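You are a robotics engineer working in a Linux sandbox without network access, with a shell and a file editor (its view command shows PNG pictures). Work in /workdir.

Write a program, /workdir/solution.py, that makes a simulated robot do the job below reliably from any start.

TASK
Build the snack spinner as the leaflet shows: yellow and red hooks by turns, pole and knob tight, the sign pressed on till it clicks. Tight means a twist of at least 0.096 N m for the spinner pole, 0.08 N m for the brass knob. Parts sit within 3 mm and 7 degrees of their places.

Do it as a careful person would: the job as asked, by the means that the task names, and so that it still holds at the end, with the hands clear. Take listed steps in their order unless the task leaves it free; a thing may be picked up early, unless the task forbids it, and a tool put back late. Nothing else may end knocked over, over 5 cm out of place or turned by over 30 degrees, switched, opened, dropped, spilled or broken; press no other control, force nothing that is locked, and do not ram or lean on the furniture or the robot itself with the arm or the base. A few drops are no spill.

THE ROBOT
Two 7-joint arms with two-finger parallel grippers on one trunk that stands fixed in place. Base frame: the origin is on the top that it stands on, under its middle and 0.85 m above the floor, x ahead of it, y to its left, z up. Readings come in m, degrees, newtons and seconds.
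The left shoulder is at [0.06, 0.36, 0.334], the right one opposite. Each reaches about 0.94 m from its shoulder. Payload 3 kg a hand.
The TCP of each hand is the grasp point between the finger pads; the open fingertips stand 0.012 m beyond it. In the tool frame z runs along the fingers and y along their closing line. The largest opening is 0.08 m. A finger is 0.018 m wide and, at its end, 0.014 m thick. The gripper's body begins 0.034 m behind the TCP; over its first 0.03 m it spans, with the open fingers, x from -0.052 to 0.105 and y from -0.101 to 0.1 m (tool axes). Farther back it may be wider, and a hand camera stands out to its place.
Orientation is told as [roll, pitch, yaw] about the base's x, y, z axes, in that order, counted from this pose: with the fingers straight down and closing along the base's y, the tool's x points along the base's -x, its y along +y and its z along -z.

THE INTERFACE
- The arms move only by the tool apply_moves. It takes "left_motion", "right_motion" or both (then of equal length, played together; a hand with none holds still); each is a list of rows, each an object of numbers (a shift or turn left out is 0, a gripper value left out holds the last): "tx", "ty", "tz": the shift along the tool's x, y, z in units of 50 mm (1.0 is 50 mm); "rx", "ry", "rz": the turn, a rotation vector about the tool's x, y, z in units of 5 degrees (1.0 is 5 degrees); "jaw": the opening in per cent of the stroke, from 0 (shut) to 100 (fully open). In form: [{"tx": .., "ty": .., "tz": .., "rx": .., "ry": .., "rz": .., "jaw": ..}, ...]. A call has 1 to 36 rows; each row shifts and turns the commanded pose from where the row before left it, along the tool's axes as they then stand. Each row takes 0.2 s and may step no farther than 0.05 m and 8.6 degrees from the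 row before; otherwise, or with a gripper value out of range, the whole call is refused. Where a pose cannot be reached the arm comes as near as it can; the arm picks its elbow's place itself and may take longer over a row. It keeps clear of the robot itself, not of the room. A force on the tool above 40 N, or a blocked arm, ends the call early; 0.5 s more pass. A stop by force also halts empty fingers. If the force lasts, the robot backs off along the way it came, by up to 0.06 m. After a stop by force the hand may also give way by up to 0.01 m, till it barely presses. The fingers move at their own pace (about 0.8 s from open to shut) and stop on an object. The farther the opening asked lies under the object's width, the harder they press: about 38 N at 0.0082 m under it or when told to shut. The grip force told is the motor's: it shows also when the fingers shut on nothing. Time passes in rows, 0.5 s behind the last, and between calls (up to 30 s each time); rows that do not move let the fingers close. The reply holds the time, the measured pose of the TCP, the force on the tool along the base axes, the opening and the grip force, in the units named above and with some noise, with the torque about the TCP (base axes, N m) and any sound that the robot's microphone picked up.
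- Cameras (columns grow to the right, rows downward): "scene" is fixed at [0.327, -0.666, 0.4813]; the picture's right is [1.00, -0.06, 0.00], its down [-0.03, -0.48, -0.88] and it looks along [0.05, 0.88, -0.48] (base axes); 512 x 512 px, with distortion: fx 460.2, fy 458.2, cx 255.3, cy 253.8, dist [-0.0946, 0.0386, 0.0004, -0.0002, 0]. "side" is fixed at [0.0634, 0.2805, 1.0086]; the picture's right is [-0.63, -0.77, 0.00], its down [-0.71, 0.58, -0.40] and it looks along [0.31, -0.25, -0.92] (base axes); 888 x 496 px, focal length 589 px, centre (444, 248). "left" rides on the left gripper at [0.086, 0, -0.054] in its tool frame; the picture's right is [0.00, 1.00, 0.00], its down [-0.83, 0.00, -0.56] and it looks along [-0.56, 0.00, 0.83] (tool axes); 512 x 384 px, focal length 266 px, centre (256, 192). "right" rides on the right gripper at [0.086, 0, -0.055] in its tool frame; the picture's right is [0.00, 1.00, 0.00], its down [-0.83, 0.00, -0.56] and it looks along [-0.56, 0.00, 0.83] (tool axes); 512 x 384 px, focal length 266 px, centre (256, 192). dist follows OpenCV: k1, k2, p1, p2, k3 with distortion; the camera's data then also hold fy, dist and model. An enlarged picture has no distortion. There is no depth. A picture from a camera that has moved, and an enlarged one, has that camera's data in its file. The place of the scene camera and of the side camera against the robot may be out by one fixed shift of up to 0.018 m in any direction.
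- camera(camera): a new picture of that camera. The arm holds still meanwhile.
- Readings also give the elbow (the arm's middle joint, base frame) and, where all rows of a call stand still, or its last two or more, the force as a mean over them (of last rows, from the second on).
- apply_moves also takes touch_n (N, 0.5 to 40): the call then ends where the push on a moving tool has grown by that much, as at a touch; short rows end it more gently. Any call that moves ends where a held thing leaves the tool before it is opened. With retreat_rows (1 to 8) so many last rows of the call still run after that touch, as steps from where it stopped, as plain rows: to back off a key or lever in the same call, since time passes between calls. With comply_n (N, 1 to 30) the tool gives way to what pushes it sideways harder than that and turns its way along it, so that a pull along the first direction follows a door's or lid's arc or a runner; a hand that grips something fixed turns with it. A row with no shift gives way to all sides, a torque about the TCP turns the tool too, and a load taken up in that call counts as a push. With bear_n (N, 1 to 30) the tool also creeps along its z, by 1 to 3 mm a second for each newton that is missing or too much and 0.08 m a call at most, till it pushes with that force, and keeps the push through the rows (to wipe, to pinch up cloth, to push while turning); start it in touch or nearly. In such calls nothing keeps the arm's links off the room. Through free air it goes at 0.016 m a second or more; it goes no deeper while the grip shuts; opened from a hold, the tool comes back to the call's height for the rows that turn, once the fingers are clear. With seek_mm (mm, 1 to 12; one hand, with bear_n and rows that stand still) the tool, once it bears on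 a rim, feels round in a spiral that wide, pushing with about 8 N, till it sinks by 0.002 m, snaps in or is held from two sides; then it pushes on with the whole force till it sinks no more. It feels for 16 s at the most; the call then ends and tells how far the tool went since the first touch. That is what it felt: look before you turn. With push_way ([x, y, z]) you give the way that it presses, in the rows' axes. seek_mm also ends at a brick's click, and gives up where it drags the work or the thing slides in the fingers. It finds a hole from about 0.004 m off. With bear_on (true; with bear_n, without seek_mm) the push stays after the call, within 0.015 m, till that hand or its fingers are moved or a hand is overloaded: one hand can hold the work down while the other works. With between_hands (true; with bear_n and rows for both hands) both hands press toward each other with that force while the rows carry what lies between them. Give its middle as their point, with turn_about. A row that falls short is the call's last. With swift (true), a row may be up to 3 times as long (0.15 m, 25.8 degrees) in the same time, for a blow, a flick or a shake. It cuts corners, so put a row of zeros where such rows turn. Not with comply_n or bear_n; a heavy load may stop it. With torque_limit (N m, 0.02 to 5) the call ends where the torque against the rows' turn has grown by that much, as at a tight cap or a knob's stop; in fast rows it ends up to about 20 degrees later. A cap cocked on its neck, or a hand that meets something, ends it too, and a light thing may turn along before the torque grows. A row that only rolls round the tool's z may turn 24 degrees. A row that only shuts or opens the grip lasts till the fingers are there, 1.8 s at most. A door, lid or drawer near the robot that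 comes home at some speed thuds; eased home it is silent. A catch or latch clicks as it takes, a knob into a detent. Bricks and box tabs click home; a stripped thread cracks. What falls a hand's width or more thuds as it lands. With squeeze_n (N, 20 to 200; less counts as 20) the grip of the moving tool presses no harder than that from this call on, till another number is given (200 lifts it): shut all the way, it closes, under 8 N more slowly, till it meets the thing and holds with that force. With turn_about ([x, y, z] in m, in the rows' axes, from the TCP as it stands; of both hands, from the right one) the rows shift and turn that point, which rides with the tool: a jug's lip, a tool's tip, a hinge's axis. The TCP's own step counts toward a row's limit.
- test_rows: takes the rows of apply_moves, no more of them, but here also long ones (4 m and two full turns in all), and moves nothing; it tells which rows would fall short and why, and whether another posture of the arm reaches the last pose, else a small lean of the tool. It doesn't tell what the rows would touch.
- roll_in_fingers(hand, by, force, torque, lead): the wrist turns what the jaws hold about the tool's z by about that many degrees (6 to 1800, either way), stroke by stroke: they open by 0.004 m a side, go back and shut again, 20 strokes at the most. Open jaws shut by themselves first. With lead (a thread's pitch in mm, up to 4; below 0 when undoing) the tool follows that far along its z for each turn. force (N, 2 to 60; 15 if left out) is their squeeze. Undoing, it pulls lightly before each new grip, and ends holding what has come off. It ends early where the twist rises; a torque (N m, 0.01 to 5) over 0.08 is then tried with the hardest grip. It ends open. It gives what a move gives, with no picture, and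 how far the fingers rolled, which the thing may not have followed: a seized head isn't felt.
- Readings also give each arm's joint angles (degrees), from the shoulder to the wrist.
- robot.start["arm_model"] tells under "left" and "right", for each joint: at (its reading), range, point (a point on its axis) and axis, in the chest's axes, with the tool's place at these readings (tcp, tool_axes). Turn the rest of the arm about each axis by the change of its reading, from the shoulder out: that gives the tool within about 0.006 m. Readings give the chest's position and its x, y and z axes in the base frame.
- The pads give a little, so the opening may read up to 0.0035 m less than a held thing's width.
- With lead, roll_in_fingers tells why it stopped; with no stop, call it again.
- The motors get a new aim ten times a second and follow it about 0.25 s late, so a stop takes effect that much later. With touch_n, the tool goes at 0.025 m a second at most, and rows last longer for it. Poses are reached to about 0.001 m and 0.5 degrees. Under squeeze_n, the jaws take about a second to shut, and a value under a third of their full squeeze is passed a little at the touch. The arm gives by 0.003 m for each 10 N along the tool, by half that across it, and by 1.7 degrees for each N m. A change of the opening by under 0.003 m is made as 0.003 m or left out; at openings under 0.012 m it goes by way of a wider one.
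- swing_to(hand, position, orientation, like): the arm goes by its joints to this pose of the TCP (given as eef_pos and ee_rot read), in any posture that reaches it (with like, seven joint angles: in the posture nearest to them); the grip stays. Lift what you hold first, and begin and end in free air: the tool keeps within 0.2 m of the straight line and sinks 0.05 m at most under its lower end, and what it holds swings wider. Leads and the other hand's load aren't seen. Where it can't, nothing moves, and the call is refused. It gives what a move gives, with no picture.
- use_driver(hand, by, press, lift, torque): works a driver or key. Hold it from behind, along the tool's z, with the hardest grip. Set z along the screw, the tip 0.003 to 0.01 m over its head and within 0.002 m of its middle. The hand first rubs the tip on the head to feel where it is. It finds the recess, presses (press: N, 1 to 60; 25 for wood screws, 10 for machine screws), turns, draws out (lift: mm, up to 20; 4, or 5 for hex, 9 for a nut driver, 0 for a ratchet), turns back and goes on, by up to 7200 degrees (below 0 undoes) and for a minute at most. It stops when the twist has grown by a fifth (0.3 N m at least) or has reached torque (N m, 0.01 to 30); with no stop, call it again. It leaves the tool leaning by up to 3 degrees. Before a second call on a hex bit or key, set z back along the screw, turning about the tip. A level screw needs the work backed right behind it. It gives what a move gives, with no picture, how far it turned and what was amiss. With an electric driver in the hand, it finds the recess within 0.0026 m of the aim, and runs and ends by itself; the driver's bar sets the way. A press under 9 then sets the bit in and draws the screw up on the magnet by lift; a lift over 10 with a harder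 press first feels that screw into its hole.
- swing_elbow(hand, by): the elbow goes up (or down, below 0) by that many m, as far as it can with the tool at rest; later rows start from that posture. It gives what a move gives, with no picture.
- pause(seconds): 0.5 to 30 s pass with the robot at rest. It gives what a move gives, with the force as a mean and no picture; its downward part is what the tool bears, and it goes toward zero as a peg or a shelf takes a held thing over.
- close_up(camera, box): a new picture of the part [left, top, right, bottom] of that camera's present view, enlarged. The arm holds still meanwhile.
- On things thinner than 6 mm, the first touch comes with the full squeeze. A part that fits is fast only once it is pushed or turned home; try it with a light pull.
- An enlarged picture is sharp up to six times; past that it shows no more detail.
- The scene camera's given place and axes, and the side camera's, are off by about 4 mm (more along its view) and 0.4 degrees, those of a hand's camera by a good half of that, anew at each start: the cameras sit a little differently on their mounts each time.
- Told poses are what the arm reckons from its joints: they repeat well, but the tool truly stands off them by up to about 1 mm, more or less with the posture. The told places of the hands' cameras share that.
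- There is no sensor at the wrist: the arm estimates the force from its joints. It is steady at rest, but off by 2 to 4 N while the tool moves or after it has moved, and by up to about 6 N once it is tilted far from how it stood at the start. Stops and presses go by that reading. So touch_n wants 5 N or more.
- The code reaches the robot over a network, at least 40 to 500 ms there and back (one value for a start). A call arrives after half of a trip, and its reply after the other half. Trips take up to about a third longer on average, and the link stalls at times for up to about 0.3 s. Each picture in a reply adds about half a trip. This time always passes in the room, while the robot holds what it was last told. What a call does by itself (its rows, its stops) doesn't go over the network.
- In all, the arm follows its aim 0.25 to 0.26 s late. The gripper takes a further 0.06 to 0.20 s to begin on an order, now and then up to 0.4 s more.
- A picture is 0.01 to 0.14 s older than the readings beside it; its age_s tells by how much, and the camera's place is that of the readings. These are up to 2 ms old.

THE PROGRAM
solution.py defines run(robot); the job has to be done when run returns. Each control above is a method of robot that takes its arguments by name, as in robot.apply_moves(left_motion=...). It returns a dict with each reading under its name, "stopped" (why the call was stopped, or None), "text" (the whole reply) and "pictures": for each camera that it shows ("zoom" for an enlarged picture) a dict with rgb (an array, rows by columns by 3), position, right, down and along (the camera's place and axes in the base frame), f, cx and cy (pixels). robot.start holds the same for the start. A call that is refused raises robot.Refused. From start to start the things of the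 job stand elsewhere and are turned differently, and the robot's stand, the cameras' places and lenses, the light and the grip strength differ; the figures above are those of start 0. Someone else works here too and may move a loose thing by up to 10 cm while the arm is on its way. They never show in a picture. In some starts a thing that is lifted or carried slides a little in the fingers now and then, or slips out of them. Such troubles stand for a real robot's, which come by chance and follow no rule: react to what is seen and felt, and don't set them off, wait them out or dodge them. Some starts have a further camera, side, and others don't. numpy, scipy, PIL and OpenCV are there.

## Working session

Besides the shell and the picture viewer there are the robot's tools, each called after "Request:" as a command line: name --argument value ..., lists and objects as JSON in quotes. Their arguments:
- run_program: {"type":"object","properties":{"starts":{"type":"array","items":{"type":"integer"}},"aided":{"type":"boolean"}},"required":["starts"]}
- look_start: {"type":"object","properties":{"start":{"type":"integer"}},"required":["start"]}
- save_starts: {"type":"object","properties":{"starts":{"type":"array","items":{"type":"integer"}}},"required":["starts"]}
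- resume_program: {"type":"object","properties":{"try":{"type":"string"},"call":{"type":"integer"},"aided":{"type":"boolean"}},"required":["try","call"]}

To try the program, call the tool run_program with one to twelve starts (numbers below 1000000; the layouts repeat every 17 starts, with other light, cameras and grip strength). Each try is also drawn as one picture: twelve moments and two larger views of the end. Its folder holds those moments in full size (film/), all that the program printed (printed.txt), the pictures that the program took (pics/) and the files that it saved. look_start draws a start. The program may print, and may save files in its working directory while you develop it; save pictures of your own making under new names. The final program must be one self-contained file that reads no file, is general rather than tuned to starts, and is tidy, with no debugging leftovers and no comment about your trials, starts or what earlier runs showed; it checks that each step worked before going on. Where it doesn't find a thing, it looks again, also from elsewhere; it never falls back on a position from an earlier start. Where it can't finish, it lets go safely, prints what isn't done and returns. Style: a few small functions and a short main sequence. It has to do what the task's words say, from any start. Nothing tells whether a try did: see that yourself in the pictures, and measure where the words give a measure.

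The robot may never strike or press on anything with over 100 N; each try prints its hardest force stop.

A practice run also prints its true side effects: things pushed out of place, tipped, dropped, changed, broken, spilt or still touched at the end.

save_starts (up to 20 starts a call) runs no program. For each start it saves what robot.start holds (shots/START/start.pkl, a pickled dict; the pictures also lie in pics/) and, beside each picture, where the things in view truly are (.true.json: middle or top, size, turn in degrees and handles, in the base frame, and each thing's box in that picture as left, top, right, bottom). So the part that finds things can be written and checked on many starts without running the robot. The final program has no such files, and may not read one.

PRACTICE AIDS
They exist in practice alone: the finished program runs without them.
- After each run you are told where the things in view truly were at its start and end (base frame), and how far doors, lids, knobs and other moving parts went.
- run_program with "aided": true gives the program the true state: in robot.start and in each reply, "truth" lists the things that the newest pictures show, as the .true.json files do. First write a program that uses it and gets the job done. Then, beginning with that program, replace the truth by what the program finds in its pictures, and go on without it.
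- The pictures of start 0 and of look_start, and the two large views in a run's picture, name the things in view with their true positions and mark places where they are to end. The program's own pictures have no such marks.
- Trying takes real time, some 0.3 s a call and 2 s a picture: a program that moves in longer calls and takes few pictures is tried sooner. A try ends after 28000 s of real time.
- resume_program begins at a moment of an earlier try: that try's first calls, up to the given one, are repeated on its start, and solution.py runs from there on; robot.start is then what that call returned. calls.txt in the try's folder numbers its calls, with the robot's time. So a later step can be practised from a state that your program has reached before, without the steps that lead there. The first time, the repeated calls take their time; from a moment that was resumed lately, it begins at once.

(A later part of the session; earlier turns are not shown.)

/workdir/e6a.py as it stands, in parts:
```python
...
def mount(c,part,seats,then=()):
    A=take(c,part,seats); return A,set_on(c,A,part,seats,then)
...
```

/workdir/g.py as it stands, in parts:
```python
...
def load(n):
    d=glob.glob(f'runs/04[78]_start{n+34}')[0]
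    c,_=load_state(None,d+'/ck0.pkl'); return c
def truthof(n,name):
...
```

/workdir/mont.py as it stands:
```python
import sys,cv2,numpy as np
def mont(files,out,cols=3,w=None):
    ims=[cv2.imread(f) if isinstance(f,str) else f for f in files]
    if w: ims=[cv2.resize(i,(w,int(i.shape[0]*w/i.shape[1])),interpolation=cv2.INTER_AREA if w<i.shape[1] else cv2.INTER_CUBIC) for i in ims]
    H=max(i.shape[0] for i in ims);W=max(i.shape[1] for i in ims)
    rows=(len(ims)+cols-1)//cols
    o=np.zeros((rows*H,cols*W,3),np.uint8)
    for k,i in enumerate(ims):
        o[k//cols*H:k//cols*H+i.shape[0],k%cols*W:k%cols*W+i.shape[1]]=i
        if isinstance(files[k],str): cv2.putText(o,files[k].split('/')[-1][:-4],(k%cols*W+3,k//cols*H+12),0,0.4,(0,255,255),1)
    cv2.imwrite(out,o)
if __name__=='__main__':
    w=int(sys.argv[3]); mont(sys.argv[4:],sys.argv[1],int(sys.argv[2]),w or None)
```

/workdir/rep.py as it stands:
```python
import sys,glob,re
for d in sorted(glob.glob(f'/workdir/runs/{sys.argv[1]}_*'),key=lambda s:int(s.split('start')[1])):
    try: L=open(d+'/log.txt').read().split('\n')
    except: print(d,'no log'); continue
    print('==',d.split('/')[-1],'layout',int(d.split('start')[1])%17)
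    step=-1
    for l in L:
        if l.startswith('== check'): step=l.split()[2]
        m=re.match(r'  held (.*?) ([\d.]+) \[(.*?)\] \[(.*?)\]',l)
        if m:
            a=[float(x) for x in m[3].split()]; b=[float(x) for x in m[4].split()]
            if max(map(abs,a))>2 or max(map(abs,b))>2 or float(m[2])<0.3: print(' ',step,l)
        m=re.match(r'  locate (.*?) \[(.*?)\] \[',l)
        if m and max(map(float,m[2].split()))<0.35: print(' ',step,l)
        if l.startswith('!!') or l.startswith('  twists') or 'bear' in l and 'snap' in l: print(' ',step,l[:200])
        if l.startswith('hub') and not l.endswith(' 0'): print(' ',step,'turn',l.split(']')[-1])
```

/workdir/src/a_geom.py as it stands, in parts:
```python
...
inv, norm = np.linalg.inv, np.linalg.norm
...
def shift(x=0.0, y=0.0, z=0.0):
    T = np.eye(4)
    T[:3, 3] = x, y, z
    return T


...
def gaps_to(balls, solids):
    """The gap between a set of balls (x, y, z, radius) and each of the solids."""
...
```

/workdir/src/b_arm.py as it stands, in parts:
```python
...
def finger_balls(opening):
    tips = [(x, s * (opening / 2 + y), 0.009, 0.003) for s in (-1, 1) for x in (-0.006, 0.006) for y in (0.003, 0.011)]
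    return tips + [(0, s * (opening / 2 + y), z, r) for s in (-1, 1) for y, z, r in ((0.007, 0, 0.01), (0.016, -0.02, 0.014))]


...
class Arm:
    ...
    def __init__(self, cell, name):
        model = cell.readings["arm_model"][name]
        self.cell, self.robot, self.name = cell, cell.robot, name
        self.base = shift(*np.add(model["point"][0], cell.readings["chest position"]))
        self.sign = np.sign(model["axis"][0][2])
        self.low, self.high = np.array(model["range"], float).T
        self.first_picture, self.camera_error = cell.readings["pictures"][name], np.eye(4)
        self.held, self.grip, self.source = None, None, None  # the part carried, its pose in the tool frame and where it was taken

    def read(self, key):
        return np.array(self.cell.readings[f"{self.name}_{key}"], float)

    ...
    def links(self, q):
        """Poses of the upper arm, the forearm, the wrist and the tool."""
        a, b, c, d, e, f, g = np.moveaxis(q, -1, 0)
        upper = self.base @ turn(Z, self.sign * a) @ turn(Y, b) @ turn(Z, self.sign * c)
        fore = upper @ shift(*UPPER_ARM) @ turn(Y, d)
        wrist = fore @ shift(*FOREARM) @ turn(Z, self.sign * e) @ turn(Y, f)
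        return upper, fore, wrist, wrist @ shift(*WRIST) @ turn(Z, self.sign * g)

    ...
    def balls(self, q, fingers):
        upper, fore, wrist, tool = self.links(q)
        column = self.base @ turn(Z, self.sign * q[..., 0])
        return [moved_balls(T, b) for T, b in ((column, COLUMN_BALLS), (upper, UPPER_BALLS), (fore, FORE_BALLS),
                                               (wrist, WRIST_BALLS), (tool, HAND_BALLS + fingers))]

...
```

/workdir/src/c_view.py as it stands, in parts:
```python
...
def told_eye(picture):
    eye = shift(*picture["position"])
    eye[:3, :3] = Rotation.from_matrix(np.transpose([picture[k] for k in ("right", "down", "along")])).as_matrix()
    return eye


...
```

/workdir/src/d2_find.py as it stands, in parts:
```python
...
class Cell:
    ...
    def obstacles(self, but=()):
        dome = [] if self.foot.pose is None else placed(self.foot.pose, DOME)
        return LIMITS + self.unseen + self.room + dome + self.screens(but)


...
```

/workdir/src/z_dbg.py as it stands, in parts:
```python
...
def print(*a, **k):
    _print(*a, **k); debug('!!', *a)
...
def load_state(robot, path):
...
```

```bash
cd /workdir; python3 rep.py 053 | cut -c1-220
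```

```text
== 053_start55 layout 4
  0   twists [ 0.12  0.    0.07 -0.09  0.05 -0.02  0.01  0.17  0.16  0.11] []
  0 !! spinner pole: the left hand was stopped: stopped in row 9 (left hand): the held thing left the tool; the commanded pose is now the measured one
  0   twists [0.08 0.12 0.13] []
  0 !! spinner pole: the right hand was stopped: stopped in row 8 (right hand): the held thing left the tool; the commanded pose is now the measured one
  0   twists [0.15 0.2  0.09] []
  0 !! spinner pole: the right hand was stopped: stopped in row 1 (right hand): the force on the tool passed its limit at 51 N (the readings are from after the stop); the commanded pose is now the measure
  0   twists [0.28 0.31 0.24] []
  0 !! spinner pole: the right hand was stopped: stopped in row 9 (right hand): the force on the tool passed its limit at 52 N (the readings are from after the stop); the commanded pose is now the measure
  0   locate spinner pole [0.11] [362.48 115.75  23.44] [ 0.83 -0.27 -0.  ] [ 0.  0. -0.]
  0 !! spinner pole: the spinner pole is not where it was
  0 !! FAILED gave up at the spinner pole
== 053_start56 layout 5
  0   twists [ 0.02 -0.24 -0.04 -0.01 -0.05 -0.24  0.11  0.18  0.1 ] []
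  0   twists [ 0.08  0.03  0.08 -0.01  0.13 -0.02 -0.04  0.18  0.19 -0.01  0.14  0.09  0.08  0.13 -0.02  0.15 -0.02  0.13  0.17  0.11  0.17] []
  3   twists [-0.08 -0.31  0.17 -0.02  0.06 -0.08  0.02 -0.03 -0.08 -0.12 -0.11 -0.08  0.1  -0.04 -0.02  0.    0.    0.07  0.09  0.21  0.44] []
  8 !! yellow hook: something is in the way at the yellow hook
  8 turn  4
  11 turn  2
  12   held sign 0.55 [ 7.61  0.02 -7.67] [-0.2  0.8 -0.1]
  12 !! sign: the sign does not go on to the spinner
  12 !! sign: the sign does not go on to the spinner
  12 !! sign: the sign does not go on to the spinner
  12 !! sign: the sign does not go on to the spinner
  12 !! sign: the sign does not go on to the spinner
  12 !! FAILED gave up at the sign
== 053_start57 layout 6
  0   twists [ 0.07  0.02  0.09 -0.01  0.05 -0.04  0.06  0.16  0.12] []
  0 !! spinner pole: the right hand was stopped: stopped in row 9 (right hand): the held thing left the tool; the commanded pose is now the measured one
  0   twists [0.25 0.17 0.16] []
  0 !! spinner pole: the right hand was stopped: stopped in row 9 (right hand): the held thing left the tool; the commanded pose is now the measured one
  0   twists [0.21 0.21 0.06] []
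  0   twists [0.16 0.18 0.25] []
  3   held brass knob 0.24 [ 0.27  0.25 -0.21] [-0.1  0.4 -0.2]
  3   held brass knob 0.26 [ 0.33  0.01 -0.31] [-0.  -0.1  0.1]
  3   twists [-0.01  0.06 -0.03  0.03  0.01 -0.13  0.04 -0.06 -0.01 -0.07 -0.03  0.02  0.07  0.01  0.    0.04 -0.03  0.12  0.24  0.29] []
  8   held yellow hook 0.61 [-2.06 -0.01  0.21] [ 0.1  1.8 -0. ]
  12   bear 20 t=1404 [328.1 109.2 286.9] F [-6.8 -5.2 20.3] w 6.1 g 31.4 | None | heard: snap
  13 !! DONE
== 053_start58 layout 7
  0   twists [ 0.02  0.   -0.09  0.09  0.03  0.02 -0.09  0.15  0.23  0.18] []
  0   twists [0.14 0.22 0.36] []
  3   twists [ 0.   -0.03  0.23  0.02 -0.02  0.06  0.06 -0.1  -0.18  0.01  0.04 -0.08  0.01  0.01 -0.02  0.02 -0.03  0.06  0.06  0.19  0.26] []
  6 !! yellow hook: the left arm was stopped on its way: stopped in row 8 (left hand): the arm was blocked (arm near the robot's body); the commanded pose is now the measured one
  7 turn  2
  8 turn  4
  10 turn  2
  11 turn  4
  12   held sign 0.46 [ 2.68  0.02 -3.83] [0.1 1.8 0. ]
  12   bear 20 t=1506 [260.8 219.2 289.3] F [-2.2 -3.7 21.7] w 6.0 g 34.9 | None | heard: snap stops so far: 1
  13 !! DONE
== 053_start59 layout 8
  0   twists [-0.04  0.    0.07  0.1  -0.06  0.02  0.05  0.17  0.09  0.13] []
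  0   twists [0.04 0.07 0.11 0.07 0.22 0.16] []
  1 !! bearing ring: the bearing ring is not seated
  1   held bearing ring 0.73 [-4.09 -0.32  2.77] [0.1 0.2 0.2]
  3   twists [ 0.01 -0.08 -0.02  0.   -0.02 -0.01 -0.12  0.11 -0.01  0.09  0.   -0.01  0.    0.   -0.03  0.02  0.01  0.01  0.06  0.14  0.12  0.13  0.22] []
  6   held yellow hook 0.72 [-1.44  0.14  2.57] [-0.1  4.3 -0.1]
  12   bear 15 t=1334 [363.  164.9 288.8] F [ 2.5 -1.3 12.2] w 5.9 g 43.2 | None | heard: snap
  13 !! DONE
== 053_start60 layout 9
  0   twists [-0.01  0.06  0.   -0.01 -0.05 -0.04 -0.04  0.13  0.16  0.16] []
  0   twists [0.1  0.13 0.16 0.08 0.35] []
  1 !! bearing ring: the bearing ring is not seated
  1 !! bearing ring: the fingers missed the bearing ring
  1 !! bearing ring: the fingers missed the bearing ring
  1 !! bearing ring: the fingers missed the bearing ring
  1 !! bearing ring: the fingers missed the bearing ring
  1 !! FAILED gave up at the bearing ring
== 053_start61 layout 10
  0   twists [-0.1  -0.14  0.07 -0.06  0.02 -0.01 -0.09  0.31  0.32  0.46] []
  0   twists [0.11 0.08 0.25] []
  3   held brass knob 0.36 [ 0.53 -0.06 -0.84] [0.  2.3 0.2]
  3   twists [-0.02  0.    0.07 -0.02 -0.11 -0.02 -0.06  0.06 -0.17 -0.07  0.08 -0.02  0.03 -0.09 -0.03 -0.19 -0.03  0.12  0.11  0.31] []
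  6   held yellow hook 0.5 [-3.34 -0.28  0.67] [0.1 0.  0.2]
  9   held red hook 0.73 [-3.09 -0.03  1.87] [-0.   2.1  0.2]
  11 turn  -2
  12   bear 25 t=1434 [330.5 144.2 286.7] F [-1.4 -7.1 25.6] w 6.0 g 36.9 | None | heard: snap
  13 !! DONE
== 053_start62 layout 11
  0   twists [-0.07  0.05  0.1  -0.03 -0.03  0.01 -0.02  0.21  0.24  0.18] []
  0   twists [0.14 0.11 0.16 0.27] []
  3   twists [-0.02 -0.05  0.01 -0.04  0.    0.05 -0.01  0.01  0.    0.01 -0.01 -0.1  -0.01  0.14  0.    0.1  -0.01  0.26  0.12  0.1 ] []
  12   held sign 0.29 [0.14 0.18 0.57] [-0.2  0.4  0.3]
  12   held sign 0.51 [ 3.76  0.12 -5.64] [-0.1 -0.9  0.3]
  12   bear 20 t=1377 [282.7 116.3 287.1] F [ 1.8 -2.2 19.8] w 5.9 g 40.2 | None | heard: snap
  13 !! DONE
```

```bash
cd /workdir && sed -n '/checkpoint 1/,$p' runs/053_start60/log.txt | cut -c1-200; ls runs/053_start60/k*.jpg | wc -l
```

```text
== checkpoint 1 call 201 t 274.6
grip bearing ring right 7.19 tilt 7.34 [  19.   19.    7.  140.  -26.   22. -105.] t 283.8
  locate bearing ring [0.74 0.36] [ 480.99 -133.72    8.6 ] [ 0.9  -0.11  1.74] [-1.3  0.5 -0. ]
  locate bearing ring [0.74 0.33] [ 480.76 -133.46    8.02] [0.   0.17 0.2 ] [ 0.6 -0.1 -0. ]
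  shut t=293 [ 488.5 -136.4   22. ] F [ 1.4 -0.4 -0.8] w 24.6 g 39.4 | None | 
  at [ 50.  15.   0. 110.  33.  88.  39.] [-48.3  -12.94  83.49] [-48.3  -12.94  53.49] t 301.1
  held bearing ring 0.74 [ 0.76  0.02 -0.06] [-0.   0.9 -0. ]
  locate spinner [0.72] [243.21  98.23   0.8 ] [-0.72  0.76  0.2 ] [ 0.1  0.1 -0. ]
  held bearing ring 0.72 [-0.58 -0.22 -0.05] [ 0.1 -0.4  0.1]
  locate spinner [0.8] [243.26  98.37   0.82] [0.05 0.14 0.02] [0.1 0.1 0. ]
    -0.1,0.1,43.2(0) -0.1,0.0,38.3(-0) -0.1,-0.1,31.0(0) 0.0,0.0,22.1(2) -0.3,-0.3,13.4(2) 0.1,-0.2,4.4(0) 0.4,-0.1,-0.4(4) 0.4,-0.1,-0.4(4) 0.5,-0.0,-0.3(10)
  down t=331 [247.4  97.9 188.6] F [-1.5 -2.1  1.7] w 24.2 g 38.7 | None | 
  locate spinner [0.77] [243.28  98.39   0.55] [ 0.02  0.02 -0.28] [ 0. -0.  0.]
  locate bearing ring [0.54] [242.48  98.01 179.49] [1.46 0.03 6.94] [ 0.1 -0.1  0. ]
!! bearing ring: the bearing ring is not seated
grip bearing ring right 4.46 tilt 45.0 [ 55.  12.  -1. 118.  36.  82.  39.] t 342.4
  locate bearing ring [0.57] [242.45  97.91 179.51] [0.02 0.09 0.02] [ 0. -0. -0.]
  locate bearing ring [0.58] [242.4   97.99 179.67] [ 0.07 -0.07  0.16] [ 0. -0. -0.]
  shut t=350 [244.2  97.9 196.1] F [-0.7 -0.4  1.1] w 9.2 g 38.7 | None | 
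!! bearing ring: the fingers missed the bearing ring
grip bearing ring right 4.44 tilt 45.0 [ 56.  12.  -1. 118.  36.  82.  39.] t 355.1
  locate bearing ring [0.58] [242.34  98.12 179.73] [ 0.1  -0.11  0.06] [ 0. -0. -0.]
  locate bearing ring [0.58] [242.36  98.06 179.67] [-0.04  0.05 -0.06] [0. 0. 0.]
  shut t=362 [245.4  98.4 196.9] F [-1.2 -3.5  1. ] w 9.2 g 39.0 | None | 
!! bearing ring: the fingers missed the bearing ring
grip bearing ring right 4.44 tilt 45.0 [ 56.  12.  -1. 118.  36.  82.  39.] t 367.4
  locate bearing ring [0.58] [242.37  98.04 179.71] [-0.01  0.02  0.05] [ 0. -0. -0.]
  locate bearing ring [0.58] [242.43  98.13 179.79] [-0.04 -0.1   0.07] [-0. -0. -0.]
  shut t=375 [244.9  97.9 196.5] F [-3.2  0.2  1.5] w 9.2 g 39.0 | None | 
!! bearing ring: the fingers missed the bearing ring
grip bearing ring right 4.43 tilt 45.0 [ 56.  12.  -1. 118.  36.  82.  39.] t 380.0
  locate bearing ring [0.57] [242.33  98.25 179.84] [ 0.14 -0.09  0.06] [ 0. -0. -0.]
  locate bearing ring [0.58] [242.32  98.18 179.93] [-0.02  0.07  0.08] [-0. -0. -0.]
  shut t=388 [245.3  98.1 196.1] F [-1.3 -0.8  2.2] w 9.2 g 39.0 | None | 
!! bearing ring: the fingers missed the bearing ring
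!! FAILED gave up at the bearing ring
60
```

```bash
cd /workdir && sed -n '/checkpoint 12/,$p' runs/053_start56/log.txt | cut -c1-190 | head -24; for s in 57 58 62; do sed -n '/checkpoint 12/,$p' runs/053_start$s/log.txt | cut -c1-190 | grep -v locate; done; python3 - <<'EOF'
import glob,cv2
for s in (56,58,62):
    print(s,len(glob.glob(f'/workdir/runs/053_start{s}/k*.jpg')))
EOF
grep -n "checkpoint 12" runs/053_start56/log.txt; sed -n '1,/checkpoint 12/p' runs/053_start56/log.txt | grep -c "held\|locate"
```

```text
== checkpoint 12 call 1072 t 1445.5
grip sign right 1.18 tilt 15.0 [  7.   6.  23. 148. -28.  36. -41.] t 1462.9
  locate sign [0.5  0.43] [ 427.47 -167.92   10.  ] [-1.53  0.77 -0.  ] [ 0.  -0.   0.3]
  locate sign [0.46 0.43] [ 427.64 -168.07    9.96] [-0.16 -0.16 -0.04] [-0.2  0.1  0.1]
  shut t=1474 [ 427.8 -166.8   66. ] F [0.7 0.3 1.7] w 6.0 g 29.7 | None | hardest press of base, trunk or arm so far: 45 N stops so far: 3
  at [ 41.  15.  37.  99. -18.  81. -33.] [50.    0.   53.19] [50.    0.   23.19] t 1482.0
  held sign 0.38 [0.12 0.13 0.4 ] [-0.1 -0.4 -0. ]
  locate spinner [0.51] [271.61 143.7   -0.01] [0.7  0.26 0.02] [ 0.1 -0.1  0.1]
  held sign 0.55 [ 7.61  0.02 -7.67] [-0.2  0.8 -0.1]
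  locate spinner [0.57] [271.31 143.59  -0.25] [ 0.25  0.2  -0.25] [ 0.  -0.1 -0.2]
    -0.2,0.6,20.1(3) -0.1,0.7,20.1(7)
  down t=1521 [270.  150.1 300.3] F [-1.3  0.3  6.1] w 6.0 g 29.9 | None | hardest press of base, trunk or arm so far: 45 N stops so far: 3
  held sign 0.56 [-0.77 -0.02  0.06] [-0.2  1.8  0.2]
    0.0,0.2,20.0(8) -0.1,0.3,20.0(4) 0.0,0.2,20.0(8)
  down t=1527 [270.4 149.5 300.2] F [-0.8 -0.4  2.3] w 6.0 g 30.1 | None | hardest press of base, trunk or arm so far: 45 N stops so far: 3
  held sign 0.55 [ 0.26 -0.17 -0.55] [0.2 0.1 0. ]
    -0.2,-0.1,20.8(3) -0.2,-0.1,20.8(3) -0.2,0.2,20.8(8)
  down t=1533 [268.8 151.4 300.4] F [ 0.8 -1.1  1.9] w 6.0 g 30.2 | None | hardest press of base, trunk or arm so far: 45 N stops so far: 3
  held sign 0.55 [-0.16  0.08  0.46] [-0.2 -0.1  0. ]
    0.1,-0.1,20.2(4) 0.1,-0.1,20.2(4) 0.2,0.0,20.1(9)
  down t=1540 [270.9 148.1 300.3] F [-0.1  0.7  1.3] w 6.0 g 29.9 | None | hardest press of base, trunk or arm so far: 45 N stops so far: 3
  held sign 0.55 [ 0.36 -0.23 -0.64] [ 0.1  0.1 -0.1]
    -0.3,0.2,20.8(3) -0.3,0.2,20.8(3) 0.3,0.6,20.7(8)
  down t=1546 [268.4 153.3 300. ] F [ 0.4 -0.4  2.3] w 6.0 g 29.9 | None | hardest press of base, trunk or arm so far: 45 N stops so far: 3
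== checkpoint 12 call 961 t 1320.0
grip sign right 0.85 tilt 0.0 [ 42.   6. -13. 150.   3.  24. -65.] t 1334.6
  shut t=1345 [ 441.4 -149.1   63.5] F [-1.4 -0.6  2.1] w 6.1 g 31.0 | None | 
  at [ 14.  10.  51. 109.  -9.  65.  -9.] [50.    0.   53.18] [50.    0.   23.18] t 1353.1
  held sign 0.4 [ 0.01 -0.17 -0.52] [ 0.1 -0.2  0.5]
  held sign 0.44 [ 0.2   0.21 -1.33] [-0.5  0.7 -0.4]
    0.2,0.2,14.2(1) 0.1,-0.3,9.8(1) 0.3,-0.1,3.1(1) 0.3,0.1,2.6(10) 0.2,-0.2,2.8(6) 0.3,0.1,2.6(10)
  down t=1399 [328.3 108.7 288.2] F [-3.8 -0.8  2.8] w 6.1 g 31.0 | None | 
  bear 10 t=1401 [328.3 109.2 288. ] F [-4.8 -2.8 11.9] w 6.1 g 31.1 | None | 
  bear 15 t=1403 [328.4 109.1 287.9] F [-5.2 -2.3 13.7] w 6.1 g 31.7 | None | 
  bear 20 t=1404 [328.1 109.2 286.9] F [-6.8 -5.2 20.3] w 6.1 g 31.4 | None | heard: snap
== checkpoint 13 call 1010 t 1407.2
!! DONE
== checkpoint 12 call 1051 t 1379.0
grip sign right 1.47 tilt 15.0 [ 28.  15.  10. 134. -20.  43. -33.] t 1395.8
  shut t=1406 [448.9 -81.5  66.4] F [-0.6 -0.4  0.1] w 6.0 g 35.2 | None | stops so far: 1
  at [60. 22.  5. 85. 10. 82. 47.] [50.    0.   53.16] [50.    0.   23.16] t 1412.9
  held sign 0.46 [ 2.68  0.02 -3.83] [0.1 1.8 0. ]
  held sign 0.48 [0.37 0.23 0.15] [-0.6  0.1 -0.1]
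    -0.1,0.1,15.6(6) -0.1,0.1,15.6(6) -0.0,0.2,15.6(8)
  down t=1454 [261.4 218.5 300.8] F [-2.3  0.4  3.8] w 6.0 g 34.6 | None | stops so far: 1
  held sign 0.48 [ 0.09 -0.16 -0.6 ] [ 0.3 -0.   0.3]
    0.2,0.2,16.3(7) 0.2,0.2,16.3(7) 0.3,-0.0,16.2(8)
  down t=1461 [259.8 218.9 301. ] F [ 0.  -0.3  3.9] w 6.0 g 35.1 | None | stops so far: 1
  held sign 0.49 [-0.02 -0.05 -0.26] [ 0.1  0.1 -0. ]
    0.1,-0.1,16.7(7) 0.1,-0.1,16.7(7) 0.2,-0.1,16.7(9)
  down t=1467 [262.7 219.9 301.1] F [-1.6 -2.6  5. ] w 6.0 g 34.8 | None | stops so far: 1
  held sign 0.49 [ 0.14  0.06 -0.07] [-0.  0.  0.]
    -0.5,-0.3,15.4(3) -0.1,0.1,9.5(2) 0.2,0.3,6.9(5) 0.2,0.3,6.9(5) 0.5,0.1,6.6(11)
  down t=1478 [259.8 219.1 290.9] F [-3.1 -4.2  6.1] w 6.0 g 34.8 | None | stops so far: 1
  held sign 0.49 [0.19 0.   0.34] [ 0.1  1.  -0. ]
    -5.4,-1.5,6.4(2) -5.3,-1.3,6.2(7)
  down t=1483 [259.9 219.1 290.8] F [-2.8 -3.4  2.5] w 6.0 g 34.7 | None | stops so far: 1
  held sign 0.45 [ 0.17 -0.04 -0.4 ] [ 0.  -0.2 -0.1]
    -2.0,0.3,7.1(4) -1.9,0.4,7.0(7) -1.7,0.4,6.6(9)
  down t=1491 [261.1 218.8 290.8] F [-6.3 -2.8  5.4] w 6.0 g 35.3 | None | stops so far: 1
  held sign 0.45 [0.36 0.04 0.94] [-0.2  0.3  0. ]
    -1.9,-2.3,6.8(3) -1.8,-2.0,6.3(8)
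  down t=1496 [261.2 219.  291.3] F [-5.4 -2.4  4. ] w 6.0 g 34.5 | None | stops so far: 1
  held sign 0.46 [ 0.37 -0.03 -0.03] [-0.1  0.3  0.2]
    -1.3,0.6,6.0(8) -1.2,0.7,6.9(3) -1.3,0.6,6.0(8)
  down t=1502 [261.7 218.8 290.8] F [-5.6 -1.5  3.7] w 6.0 g 34.6 | None | stops so far: 1
  bear 10 t=1503 [261.4 218.8 290.6] F [-3.1 -1.6 10.5] w 6.0 g 35.2 | None | stops so far: 1
  bear 15 t=1505 [261.4 218.9 290.4] F [-3.4 -2.7 16. ] w 6.0 g 34.7 | None | stops so far: 1
  bear 20 t=1506 [260.8 219.2 289.3] F [-2.2 -3.7 21.7] w 6.0 g 34.9 | None | heard: snap stops so far: 1
== checkpoint 13 call 1155 t 1509.5
!! DONE
== checkpoint 12 call 886 t 1272.0
grip sign right 0.8 tilt 0.0 [ 11.   8.  19. 148.  -6.  25. -49.] t 1289.1
  shut t=1301 [ 438.9 -130.2   63.7] F [ 2.5  0.8 -0.2] w 5.9 g 40.6 | None | 
  at [  36.  -11.   32.  128.    6.   62. -129.] [50.    0.   53.16] [50.    0.   23.16] t 1308.5
  held sign 0.29 [0.14 0.18 0.57] [-0.2  0.4  0.3]
  held sign 0.51 [ 3.76  0.12 -5.64] [-0.1 -0.9  0.3]
    -0.1,-0.1,16.1(7) -0.1,0.0,16.1(5) -0.1,-0.1,16.1(7)
  down t=1346 [279.1 114.8 297.9] F [-1.   0.2  3.1] w 5.9 g 40.1 | None | 
  held sign 0.5 [ 0.03 -0.17  0.27] [ 0.2 -0.4  0.1]
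    0.1,0.7,16.0(5) 0.1,0.7,16.0(5) 0.2,0.5,16.0(9)
  down t=1353 [280.3 114.5 298.1] F [2.3 1.  2.6] w 5.9 g 39.8 | None | 
  held sign 0.5 [-0.02  0.09 -0.07] [-0.2 -0.3 -0.4]
    0.1,0.3,16.0(5) 0.1,0.3,16.0(5) 0.2,0.1,16.0(7)
  down t=1361 [277.6 115.  298. ] F [3.5 1.  2.1] w 5.9 g 40.3 | None | 
  held sign 0.49 [-0.41 -0.01  0.81] [0.2 0.5 0.1]
    0.7,-0.2,12.4(1) 0.2,-0.1,8.7(3) 0.4,0.3,5.5(7) 0.3,-0.0,5.7(3) 0.4,0.3,5.5(7)
  down t=1372 [282.2 115.2 288.5] F [3.3 2.1 2.8] w 5.9 g 39.5 | None | 
  bear 10 t=1373 [282.1 115.7 288.2] F [ 3.   0.5 11. ] w 5.9 g 39.7 | None | 
  bear 15 t=1375 [282.3 115.9 288.1] F [ 0.8  0.3 14.8] w 5.9 g 40.2 | None | 
  bear 20 t=1377 [282.7 116.3 287.1] F [ 1.8 -2.2 19.8] w 5.9 g 40.2 | None | heard: snap
== checkpoint 13 call 959 t 1379.6
!! DONE
56 416
58 269
62 228
199:== checkpoint 12 call 1072 t 1445.5
95
```

```bash
cd /workdir && grep -n -m1 -B14 "hardest press" runs/053_start56/log.txt | cut -c1-220; grep -c "hardest press" runs/053_start*/log.txt; grep -n -i "stop\|block" runs/053_start56/calls.txt | head; python3 - <<'EOF'
import re
# index of overlays for the sign in start 62 (the last ones)
EOF
python3 mont.py /tmp/m.png 4 400 runs/053_start62/k2{04,05,06,07,08,09,10,11,12,13,14,15}.jpg
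```

```text
116-  locate spinner [0.62] [271.98 144.17   0.07] [ 0.07  0.57 -0.06] [ 0.   0.1 -0.2]
117-  locate yellow hook [0.5] [266.66 125.31 200.82] [ 0.16 -0.36 -1.2 ] [ 0.1  0.  -0. ]
118-== checkpoint 8 call 807 t 1051.4
119-hub [2.09 1.91 1.96 2.01 2.25 2.6  4.04 4.01 3.98 4.12 4.08 2.4 ] [4] 0
120-grip yellow hook right 3.98 tilt 30.0 [  37.   72.   40.   64.  -38.   29. -193.] t 1070.3
121-  locate yellow hook [0.67] [444.74 410.12  20.99] [-1.05  0.41 -0.01] [-0.   0.  -0.3]
122-  locate yellow hook [0.69] [444.81 410.37  20.98] [-0.24  0.06 -0.02] [-0.   0.1  0. ]
123-!! yellow hook: something is in the way at the yellow hook
124-hub [2.21 2.02 2.04 2.07 2.29 2.64 3.84 3.81 5.16 4.65 3.81 2.52] [4] 4
125-grip yellow hook right 1.39 tilt 15.0 [ 75.  14. -15. 110.  15.  69.  39.] t 1092.6
126-  locate yellow hook [0.37] [290.11 145.89 201.36] [-1.39 -2.05 -0.02] [-0.   0.  -7.4]
127-grip yellow hook right 0.98 tilt 15.0 [ 63.  12.  -2. 112.  14.  66.  47.] t 1095.3
128-  locate yellow hook [0.37] [290.7  145.7  201.43] [ 0.56 -0.26  0.08] [-0.  -0.   0.9]
129-  locate yellow hook [0.41] [290.88 145.73 201.42] [ 0.19  0.01 -0.01] [ 0.   0.  -0.2]
130:  guided t=1105 [286.  177.7 218.4] F [ 1.3 -0.1  1. ] w 12.0 g 0.0 | None | hardest press of base, trunk or arm so far: 45 N stops so far: 3
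runs/053_start55/log.txt:0
runs/053_start56/log.txt:87
runs/053_start57/log.txt:0
runs/053_start58/log.txt:0
runs/053_start59/log.txt:0
runs/053_start60/log.txt:0
runs/053_start61/log.txt:0
runs/053_start62/log.txt:0
```

View /tmp/m.png

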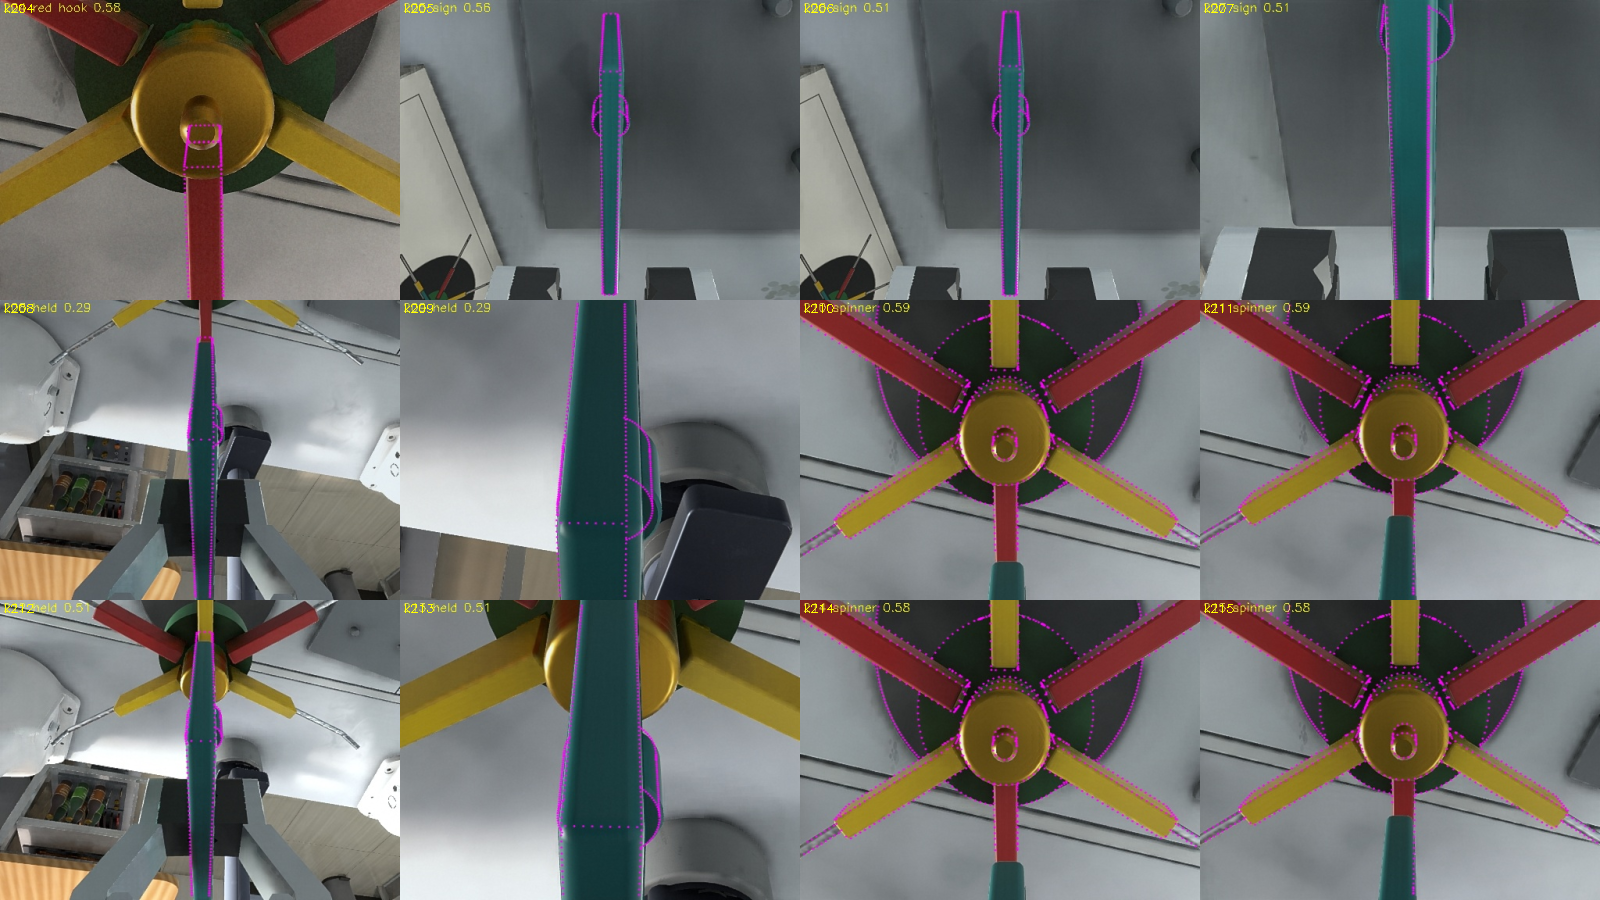

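```bash
cd /workdir && python3 - <<'EOF'
import glob,re,json
for d in sorted(glob.glob('runs/053_*')+glob.glob('runs/049_*')):
    L=open(d+'/log.txt').read().split('\n'); step=None; c={}
    for l in L:
        if l.startswith('== check'): step=int(l.split()[2])
        if l.startswith('  down'): c[step]=c.get(step,0)+1
    print(d[5:],c)
for t in json.load(open('shots/0/pics/000_scene.true.json'))['things']: print(t['name'],t['size'],end='; ')
EOF
cat off.py; ls runs/053_start62/pics | tail -30 | tr '\n' ' '; sed -n 805,830p runs/053_start56/calls.txt | cut -c1-160; ls runs/053_start56/film
```

```text
049_start51 {0: 1, 1: 1, 2: 1, 3: 3, 6: 2, 7: 2, 8: 15, 9: 17}
049_start52 {0: 1, 1: 1, 2: 1, 3: 5, 6: 6}
049_start53 {0: 1, 1: 1, 2: 1, 3: 3, 6: 1}
049_start54 {0: 1, 1: 1, 2: 1, 3: 1, 6: 2, 7: 1, 8: 1, 9: 5}
053_start55 {0: 1}
053_start56 {0: 1, 1: 1, 2: 1, 3: 2, 6: 1, 7: 1, 8: 1, 9: 1, 10: 1, 11: 1, 12: 75}
053_start57 {0: 1, 1: 1, 2: 1, 3: 3, 6: 1, 7: 1, 8: 1, 9: 1, 10: 1, 11: 1, 12: 1}
053_start58 {0: 1, 1: 1, 2: 1, 3: 5, 6: 1, 7: 1, 8: 5, 9: 1, 10: 5, 11: 3, 12: 8}
053_start59 {0: 1, 1: 2, 2: 1, 3: 3, 6: 1, 7: 1, 8: 1, 9: 1, 10: 1, 11: 1, 12: 1}
053_start60 {0: 1, 1: 1}
053_start61 {0: 1, 1: 1, 2: 1, 3: 1, 6: 1, 7: 1, 8: 1, 9: 5, 10: 1, 11: 1, 12: 1}
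053_start62 {0: 1, 1: 1, 2: 1, 3: 1, 6: 1, 7: 1, 8: 1, 9: 1, 10: 1, 11: 3, 12: 4}
spinner foot [0.17, 0.17, 0.036]; bearing ring [0.026, 0.025, 0.008]; spinner hub [0.058, 0.058, 0.022]; yellow hook [0.109, 0.008, 0.034]; yellow hook [0.109, 0.008, 0.034]; red hook [0.109, 0.008, 0.034]; red hook [0.109, 0.008, 0.034]; yellow hook [0.109, 0.008, 0.034]; red hook [0.109, 0.008, 0.034]; spinner pole [0.028, 0.028, 0.192]; brass knob [0.026, 0.026, 0.041]; snack sign [0.088, 0.015, 0.064]; spinner leaflet [0.42, 0.193, 0.265]; import pickle,json,glob,time,sys
for f in ('src/a_geom','src/b_arm','src/c_view','src/d_parts','src/d2_find','src/e_job','src/z_dbg'): exec(open(f'/workdir/{f}.py').read())
class Fake:
    def __init__(s,n): s.start=pickle.load(open(f'shots/{n}/start.pkl','rb'))
def zoom(o,point,radius):
    whole=View(o['whole'],o['eye'],o['screens']); n=o['big']['f']/whole.f
    k=np.clip(whole.f*radius/carry(inv(whole.eye),[point])[0,2]/192,1/6,1); half=whole.size/2*k
    c=np.clip(whole.project(point)-half,0,whole.size-2*half)
    M=np.array([[n*k,0,n*c[0]+0.5*n*k-0.5],[0,n*k,n*c[1]+0.5*n*k-0.5]])
    rgb=cv2.warpAffine(o['big']['rgb'],M,(512,384),flags=cv2.INTER_LINEAR|cv2.WARP_INVERSE_MAP)
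    return View(dict(rgb=rgb,f=whole.f/k,cx=(256-c[0])/k,cy=(192-c[1])/k),o['eye'],o['screens'])
NAMES={'leaflet':'spinner leaflet','hub':'spinner hub','sign':'snack sign','part board':'pole board'}
def error(part,T,truth):
    ts=[t for t in truth if t['name']==NAMES.get(part.name,part.name)]
    if part.name=='part board':
        s=[t for t in truth if t['name']=='snack sign'][0]; ts=[dict(centre=(shift(*s['centre'][:2],0.0105)@turn(Z,s['yaw']+90)@shift(-0.09))[:3,3])]
    m=part.shape.middle if part.name!='leaflet' else part.mark
    return min((carry(T,[m])[0]-t['centre'] for t in ts),key=norm)*1000 if ts else np.ones(3)*999
def true_screens(truth):
    L=[t for t in truth if t['name']=='spinner leaflet']; y=max(t['centre'][1] for t in truth if t['name'] in('crown cap','beer bottle'))
    s=[box((0.2,1),(-1,y+0.04),(0,0.28))]
    if not L: L=[t for t in things(CUR) if t['name']=='spinner leaflet']
    s+=placed(shift(*L[0]['centre'][:2],0)@turn(Z,L[0]['yaw']+90)@shift(-0.0964),[bar((-2,2),(-210,210),(0,328),turn(Y,36))])
    return s
from mont import mont
def overlay(v,shape,T,txt='',small=0):
    im=v.rgb[:,:,::-1].copy()
    for u in v.project(carry(T,shape.outline(T,v)[:,:3])): cv2.circle(im,tuple(int(x*16) for x in u),10,(255,0,255),-1,cv2.LINE_AA,4)
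    cv2.putText(im,txt,(135,115) if small else (5,15),0,0.5,(0,255,255),1)
    return im

def things(n):
    out={}
    for f in glob.glob(f'shots/{n}/pics/*.true.json'):
        for t in json.load(open(f))['things']: out[t['name'],tuple(t['centre'])]=t
    return list(out.values())
939_zoom.json 939_zoom.png 958_zoom.json 958_zoom.png 959_zoom.json 959_zoom.png 964_zoom.json 964_zoom.png 969_zoom.json 969_zoom.png 977_zoom.json 977_zoom.png 978_zoom.json 978_zoom.png 980_zoom.json 980_zoom.png 982_zoom.json 982_zoom.png 984_zoom.json 984_zoom.png 985_zoom.json 985_zoom.png 986_zoom.json 986_zoom.png 988_zoom.json 988_zoom.png 996_zoom.json 996_zoom.png 997_zoom.json 997_zoom.png 805 1051.4 s apply_moves
806 1051.5 s close_up
807 1051.5 s close_up
808 1059.5 s swing_to
809 1061.0 s swing_to
810 1062.2 s apply_moves
811 1063.9 s swing_to
812 1066.0 s swing_to
813 1068.2 s swing_to
814 1070.3 s swing_to
815 1070.3 s close_up
816 1071.7 s apply_moves
817 1072.4 s apply_moves
818 1073.2 s apply_moves
819 1073.9 s apply_moves
820 1074.0 s close_up
821 1077.6 s apply_moves
822 1079.4 s apply_moves
823 1080.5 s apply_moves
824 1081.9 s apply_moves
825 1084.7 s apply_moves
826 1086.2 s swing_to
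827 1089.4 s swing_to
828 1092.6 s swing_to
829 1092.7 s close_up
830 1094.2 s apply_moves
00_0s.png
01_49s.png
02_127s.png
03_199s.png
04_307s.png
05_475s.png
06_733s.png
07_901s.png
08_1114s.png
09_1391s.png
10_1918s.png
11_2142s.pngTraceback (most recent call last):
  File "<stdin>", line 8, in <module>
KeyError: 'size'
```

```bash
cd /workdir && cat > q1.py <<'EOF'
exec(open('off.py').read())
c,_=load_state(None,'runs/053_start56/ck8.pkl')
a=c.arms[0]; q=np.array([37,72,40,64,-38,29,-193.])
print([ (T[:3,3]*1000).round() for T in a.links(q)]); T=a.links(q)[3]; print(T.round(2))
sol=c.obstacles()
for name,b in zip(('col','upper','fore','wrist','hand'),a.balls(q,finger_balls(0.02))):
    g=gaps_to(b,sol); k=np.argsort(g)[:3]; print(name,[(round(float(g[i]),3),(sol[i][0][:3,3]*1000).round().tolist(),(sol[i][1]*1000).round().tolist()) for i in k])
print(c.arms[1].joints, c.readings['left_eef_pos'])
EOF
python3 q1.py; ls runs/053_start56/pics | awk -F_ '$1>800 && $1<880' | grep png | tr '\n' ' '; python3 mont.py /tmp/m.png 2 800 runs/053_start56/film/07_901s.png runs/053_start56/film/08_1114s.png
```

```text
[array([  60., -360.,  334.]), array([ 284., -125.,  372.]), array([407., 216., 222.]), array([436., 393.,  86.])]
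[[ 0.05  1.    0.03  0.44]
 [ 0.86 -0.06  0.5   0.39]
 [ 0.5  -0.   -0.86  0.09]
 [ 0.    0.    0.    1.  ]]
col [(-0.09, [0.0, 0.0, -500.0], [1000.0, 2000.0, 500.0]), (0.037, [600.0, -656.0, 140.0], [400.0, 344.0, 140.0]), (0.095, [338.0, -174.0, 5.0], [125.0, 75.0, 5.0])]
upper [(0.032, [600.0, -656.0, 140.0], [400.0, 344.0, 140.0]), (0.149, [240.0, 30.0, 212.0], [2.0, 2.0, 7.0]), (0.161, [248.0, 58.0, 208.0], [2.0, 2.0, 24.0])]
fore [(-0.03, [387.0, 172.0, 212.0], [2.0, 2.0, 7.0]), (-0.022, [359.0, 165.0, 208.0], [2.0, 2.0, 24.0]), (-0.009, [311.0, 153.0, 209.0], [25.0, 4.0, 8.0])]
wrist [(-0.008, [387.0, 172.0, 212.0], [2.0, 2.0, 7.0]), (-0.006, [359.0, 165.0, 208.0], [2.0, 2.0, 24.0]), (0.007, [311.0, 153.0, 209.0], [25.0, 4.0, 8.0])]
hand [(0.036, [443.0, 388.0, 28.0], [25.0, 4.0, 8.0]), (0.037, [403.0, 391.0, 27.0], [25.0, 4.0, 8.0]), (0.043, [487.0, 389.0, 29.0], [25.0, 4.0, 8.0])]
[ 49.6 -29.9   7.6 157.   -9.3  62.6 -44.8] [0.2621, 0.1072, 0.2663]
802_zoom.png 820_zoom.png 821_zoom.png 826_zoom.png 832_zoom.png 842_zoom.png 843_zoom.png 845_zoom.png 847_zoom.png 849_zoom.png 850_zoom.png 851_zoom.png 853_zoom.png 873_zoom.png 874_zoom.png 
```

View /tmp/m.png

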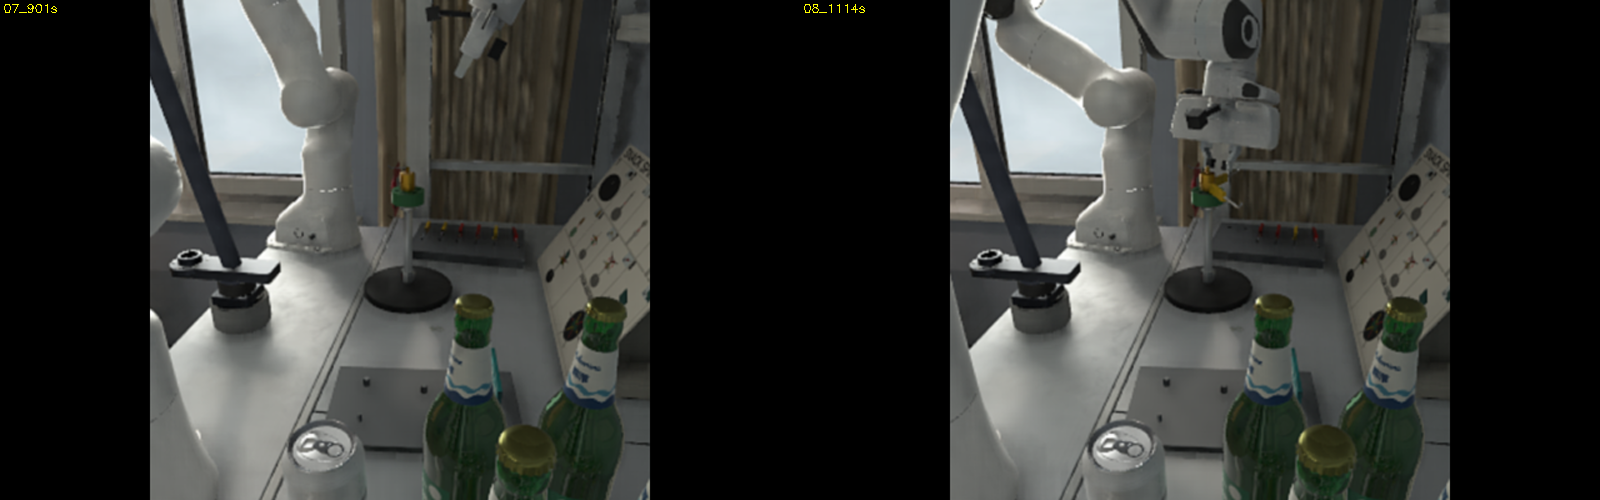

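```bash
cd /workdir && cat > heldset.py <<'EOF'
# collect the in-hand picture pairs of runs, in the tool frame
exec(open('off.py').read())
import os
out=[]
for d in sorted(sum((glob.glob(f'runs/{r}_*') for r in sys.argv[1:]),[])):
    c,_=load_state(None,d+'/ck0.pkl'); mount={}
    for a in c.arms:
        m=c.readings['arm_model'][a.name]; T=shift(*np.add(m['tcp'],c.readings['chest position'])); T[:3,:3]=np.array(m['tool_axes']).T
        mount[a.name]=inv(T)@told_eye(a.first_picture)@a.camera_error
    pics=sorted(glob.glob(d+'/pics/*_zoom.png'),key=lambda f:int(os.path.basename(f).split('_')[0]))
    sm=lambda f: cv2.resize(cv2.imread(f),(32,24),interpolation=cv2.INTER_AREA).astype(float)[2:]
    P=np.array([sm(f) for f in pics]); ks=sorted(glob.glob(d+'/k*.jpg'))
    # overlay numbers of the held pairs: walk the log backwards from the end
    L=open(d+'/log.txt').read().split('\n'); idx=[int(np.argmin(np.median(abs(P-sm(k)),axis=(1,2,3))+0.1*abs(P-sm(k)).mean((1,2,3)))) for k in ks]
    tag=lambda k: cv2.imread(k)[:20,:200]
    def is_held(n,q):
        im=np.zeros((20,200,3),np.uint8); cv2.putText(im,'%d held %.2f'%(n,q),(3,14),0,0.5,(0,255,255),1); m=im[...,1]>0; t=tag(ks[n]).astype(int)
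        return np.mean((t[...,1]+t[...,2]-2*t[...,0])[m]>60)>0.9 or np.mean(t[...,1][m]>215)>0.93 and np.mean(t[...,1][~m]>215)<0.3
    n=0;k=0
    for i,l in enumerate(L):
        m=re.match(r'grip (.*?) (left|right) [\d.]+ tilt ([\d.]+)',l)
        if m: arm,tilt,k=m[2],float(m[3]),0
        m=re.match(r'  held (.*?) ([\d.]+) \[(.*?)\] \[(.*?)\]',l)
        if m:
            n0=n
            while n<len(ks)-1 and not (is_held(n,float(m[2])) and is_held(n+1,float(m[2]))): n+=1
            if n>=len(ks)-1: n=n0; continue
            if k<2:
                vs=[]
                for j in (n,n+1):
                    f=pics[idx[j]]; js=json.load(open(f[:-3]+'json')); js['rgb']=cv2.imread(f)[:,:,::-1].copy(); vs.append(js)
                out.append(dict(run=d[5:],name=m[1],arm=arm,tilt=tilt,k=k,q=float(m[2]),D=np.array(m[3].split()+m[4].split(),float),eye=mount[arm],pics=vs))
            n+=2;k+=1
    print(d,len(out),mount['right'][:3,3].round(4),flush=True)
pickle.dump(out,open('held.pkl','wb'))
EOF
python3 heldset.py 049 053 && python3 - <<'EOF'
import pickle,numpy as np
np.set_printoptions(suppress=True,precision=2)
o=pickle.load(open('/workdir/held.pkl','rb'))
for n in sorted({e['name'] for e in o}):
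    D=np.array([e['D'] for e in o if e['name']==n and e['k']==0]); print(n,len(D),'first: mean',D.mean(0),'sd',D.std(0))
    D=np.array([e['D'] for e in o if e['name']==n and e['k']==1]); print(n,len(D),'second: mean',D.mean(0),'sd',D.std(0))
print(o[0]['pics'][0].keys())
EOF
```

```text
runs/049_start51 28 [ 0.0844  0.0014 -0.0547]
runs/049_start52 46 [ 0.0878 -0.0005 -0.0525]
runs/049_start53 56 [ 0.086   0.0005 -0.0543]
runs/049_start54 82 [ 0.086  -0.0004 -0.0555]
runs/053_start55 84 [ 0.0847  0.0014 -0.0486]
runs/053_start56 106 [ 0.0845 -0.0001 -0.0522]
runs/053_start57 128 [ 0.084   0.0018 -0.0526]
runs/053_start58 150 [ 0.0852 -0.0002 -0.0538]
runs/053_start59 174 [ 0.0847  0.0009 -0.0505]
runs/053_start60 178 [ 0.0877 -0.0019 -0.0568]
runs/053_start61 200 [ 0.0881  0.0008 -0.0524]
runs/053_start62 222 [ 0.0814  0.0013 -0.0496]
bearing ring 12 first: mean [-0.1  -0.19  0.14  0.02 -0.1   0.07] sd [1.38 0.28 0.91 0.11 0.56 0.17]
bearing ring 12 second: mean [-0.14  0.1  -0.16 -0.06  0.1  -0.  ] sd [0.38 0.28 0.32 0.13 0.34 0.16]
brass knob 10 first: mean [-0.61 -0.09  1.09  0.03 -0.15  0.03] sd [0.43 0.19 0.99 0.06 0.57 0.3 ]
brass knob 10 second: mean [-0.12  0.01 -0.16 -0.02  0.29  0.18] sd [0.55 0.17 0.4  0.07 0.74 0.31]
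hub 10 first: mean [ 0.06 -0.12  0.17  0.02 -0.18  0.18] sd [0.36 0.28 0.54 0.12 0.18 0.28]
hub 10 second: mean [-0.21 -0.14 -0.12 -0.03  0.25  0.01] sd [0.5  0.29 0.34 0.05 0.43 0.16]
red hook 28 first: mean [-0.7   0.05  0.28 -0.02  1.09  0.1 ] sd [0.97 0.23 0.69 0.18 1.2  0.31]
red hook 28 second: mean [-0.33 -0.03 -0.06  0.05  0.32 -0.04] sd [0.31 0.19 0.48 0.15 0.67 0.27]
sign 6 first: mean [ 0.74  0.04 -0.86 -0.15  0.48  0.02] sd [1.   0.11 1.47 0.21 0.72 0.32]
sign 6 second: mean [ 1.96  0.06 -2.48 -0.22  0.18 -0.12] sd [2.86 0.14 3.04 0.25 0.6  0.22]
spinner pole 12 first: mean [-0.14  0.01  0.27  0.01 -0.28  0.  ] sd [0.49 0.09 1.02 0.19 0.5  0.  ]
spinner pole 12 second: mean [-0.39 -0.   -0.01  0.    0.05  0.  ] sd [0.24 0.08 0.38 0.17 0.1  0.  ]
yellow hook 33 first: mean [-0.62  0.03  0.26 -0.01  1.65  0.05] sd [1.51 0.18 1.47 0.11 1.94 0.23]
yellow hook 33 second: mean [-0.32  0.    0.08  0.03  0.34 -0.07] sd [0.32 0.17 0.62 0.14 0.7  0.24]
dict_keys(['position', 'right', 'down', 'along', 'f', 'cx', 'cy', 'age_s', 'rgb'])
```

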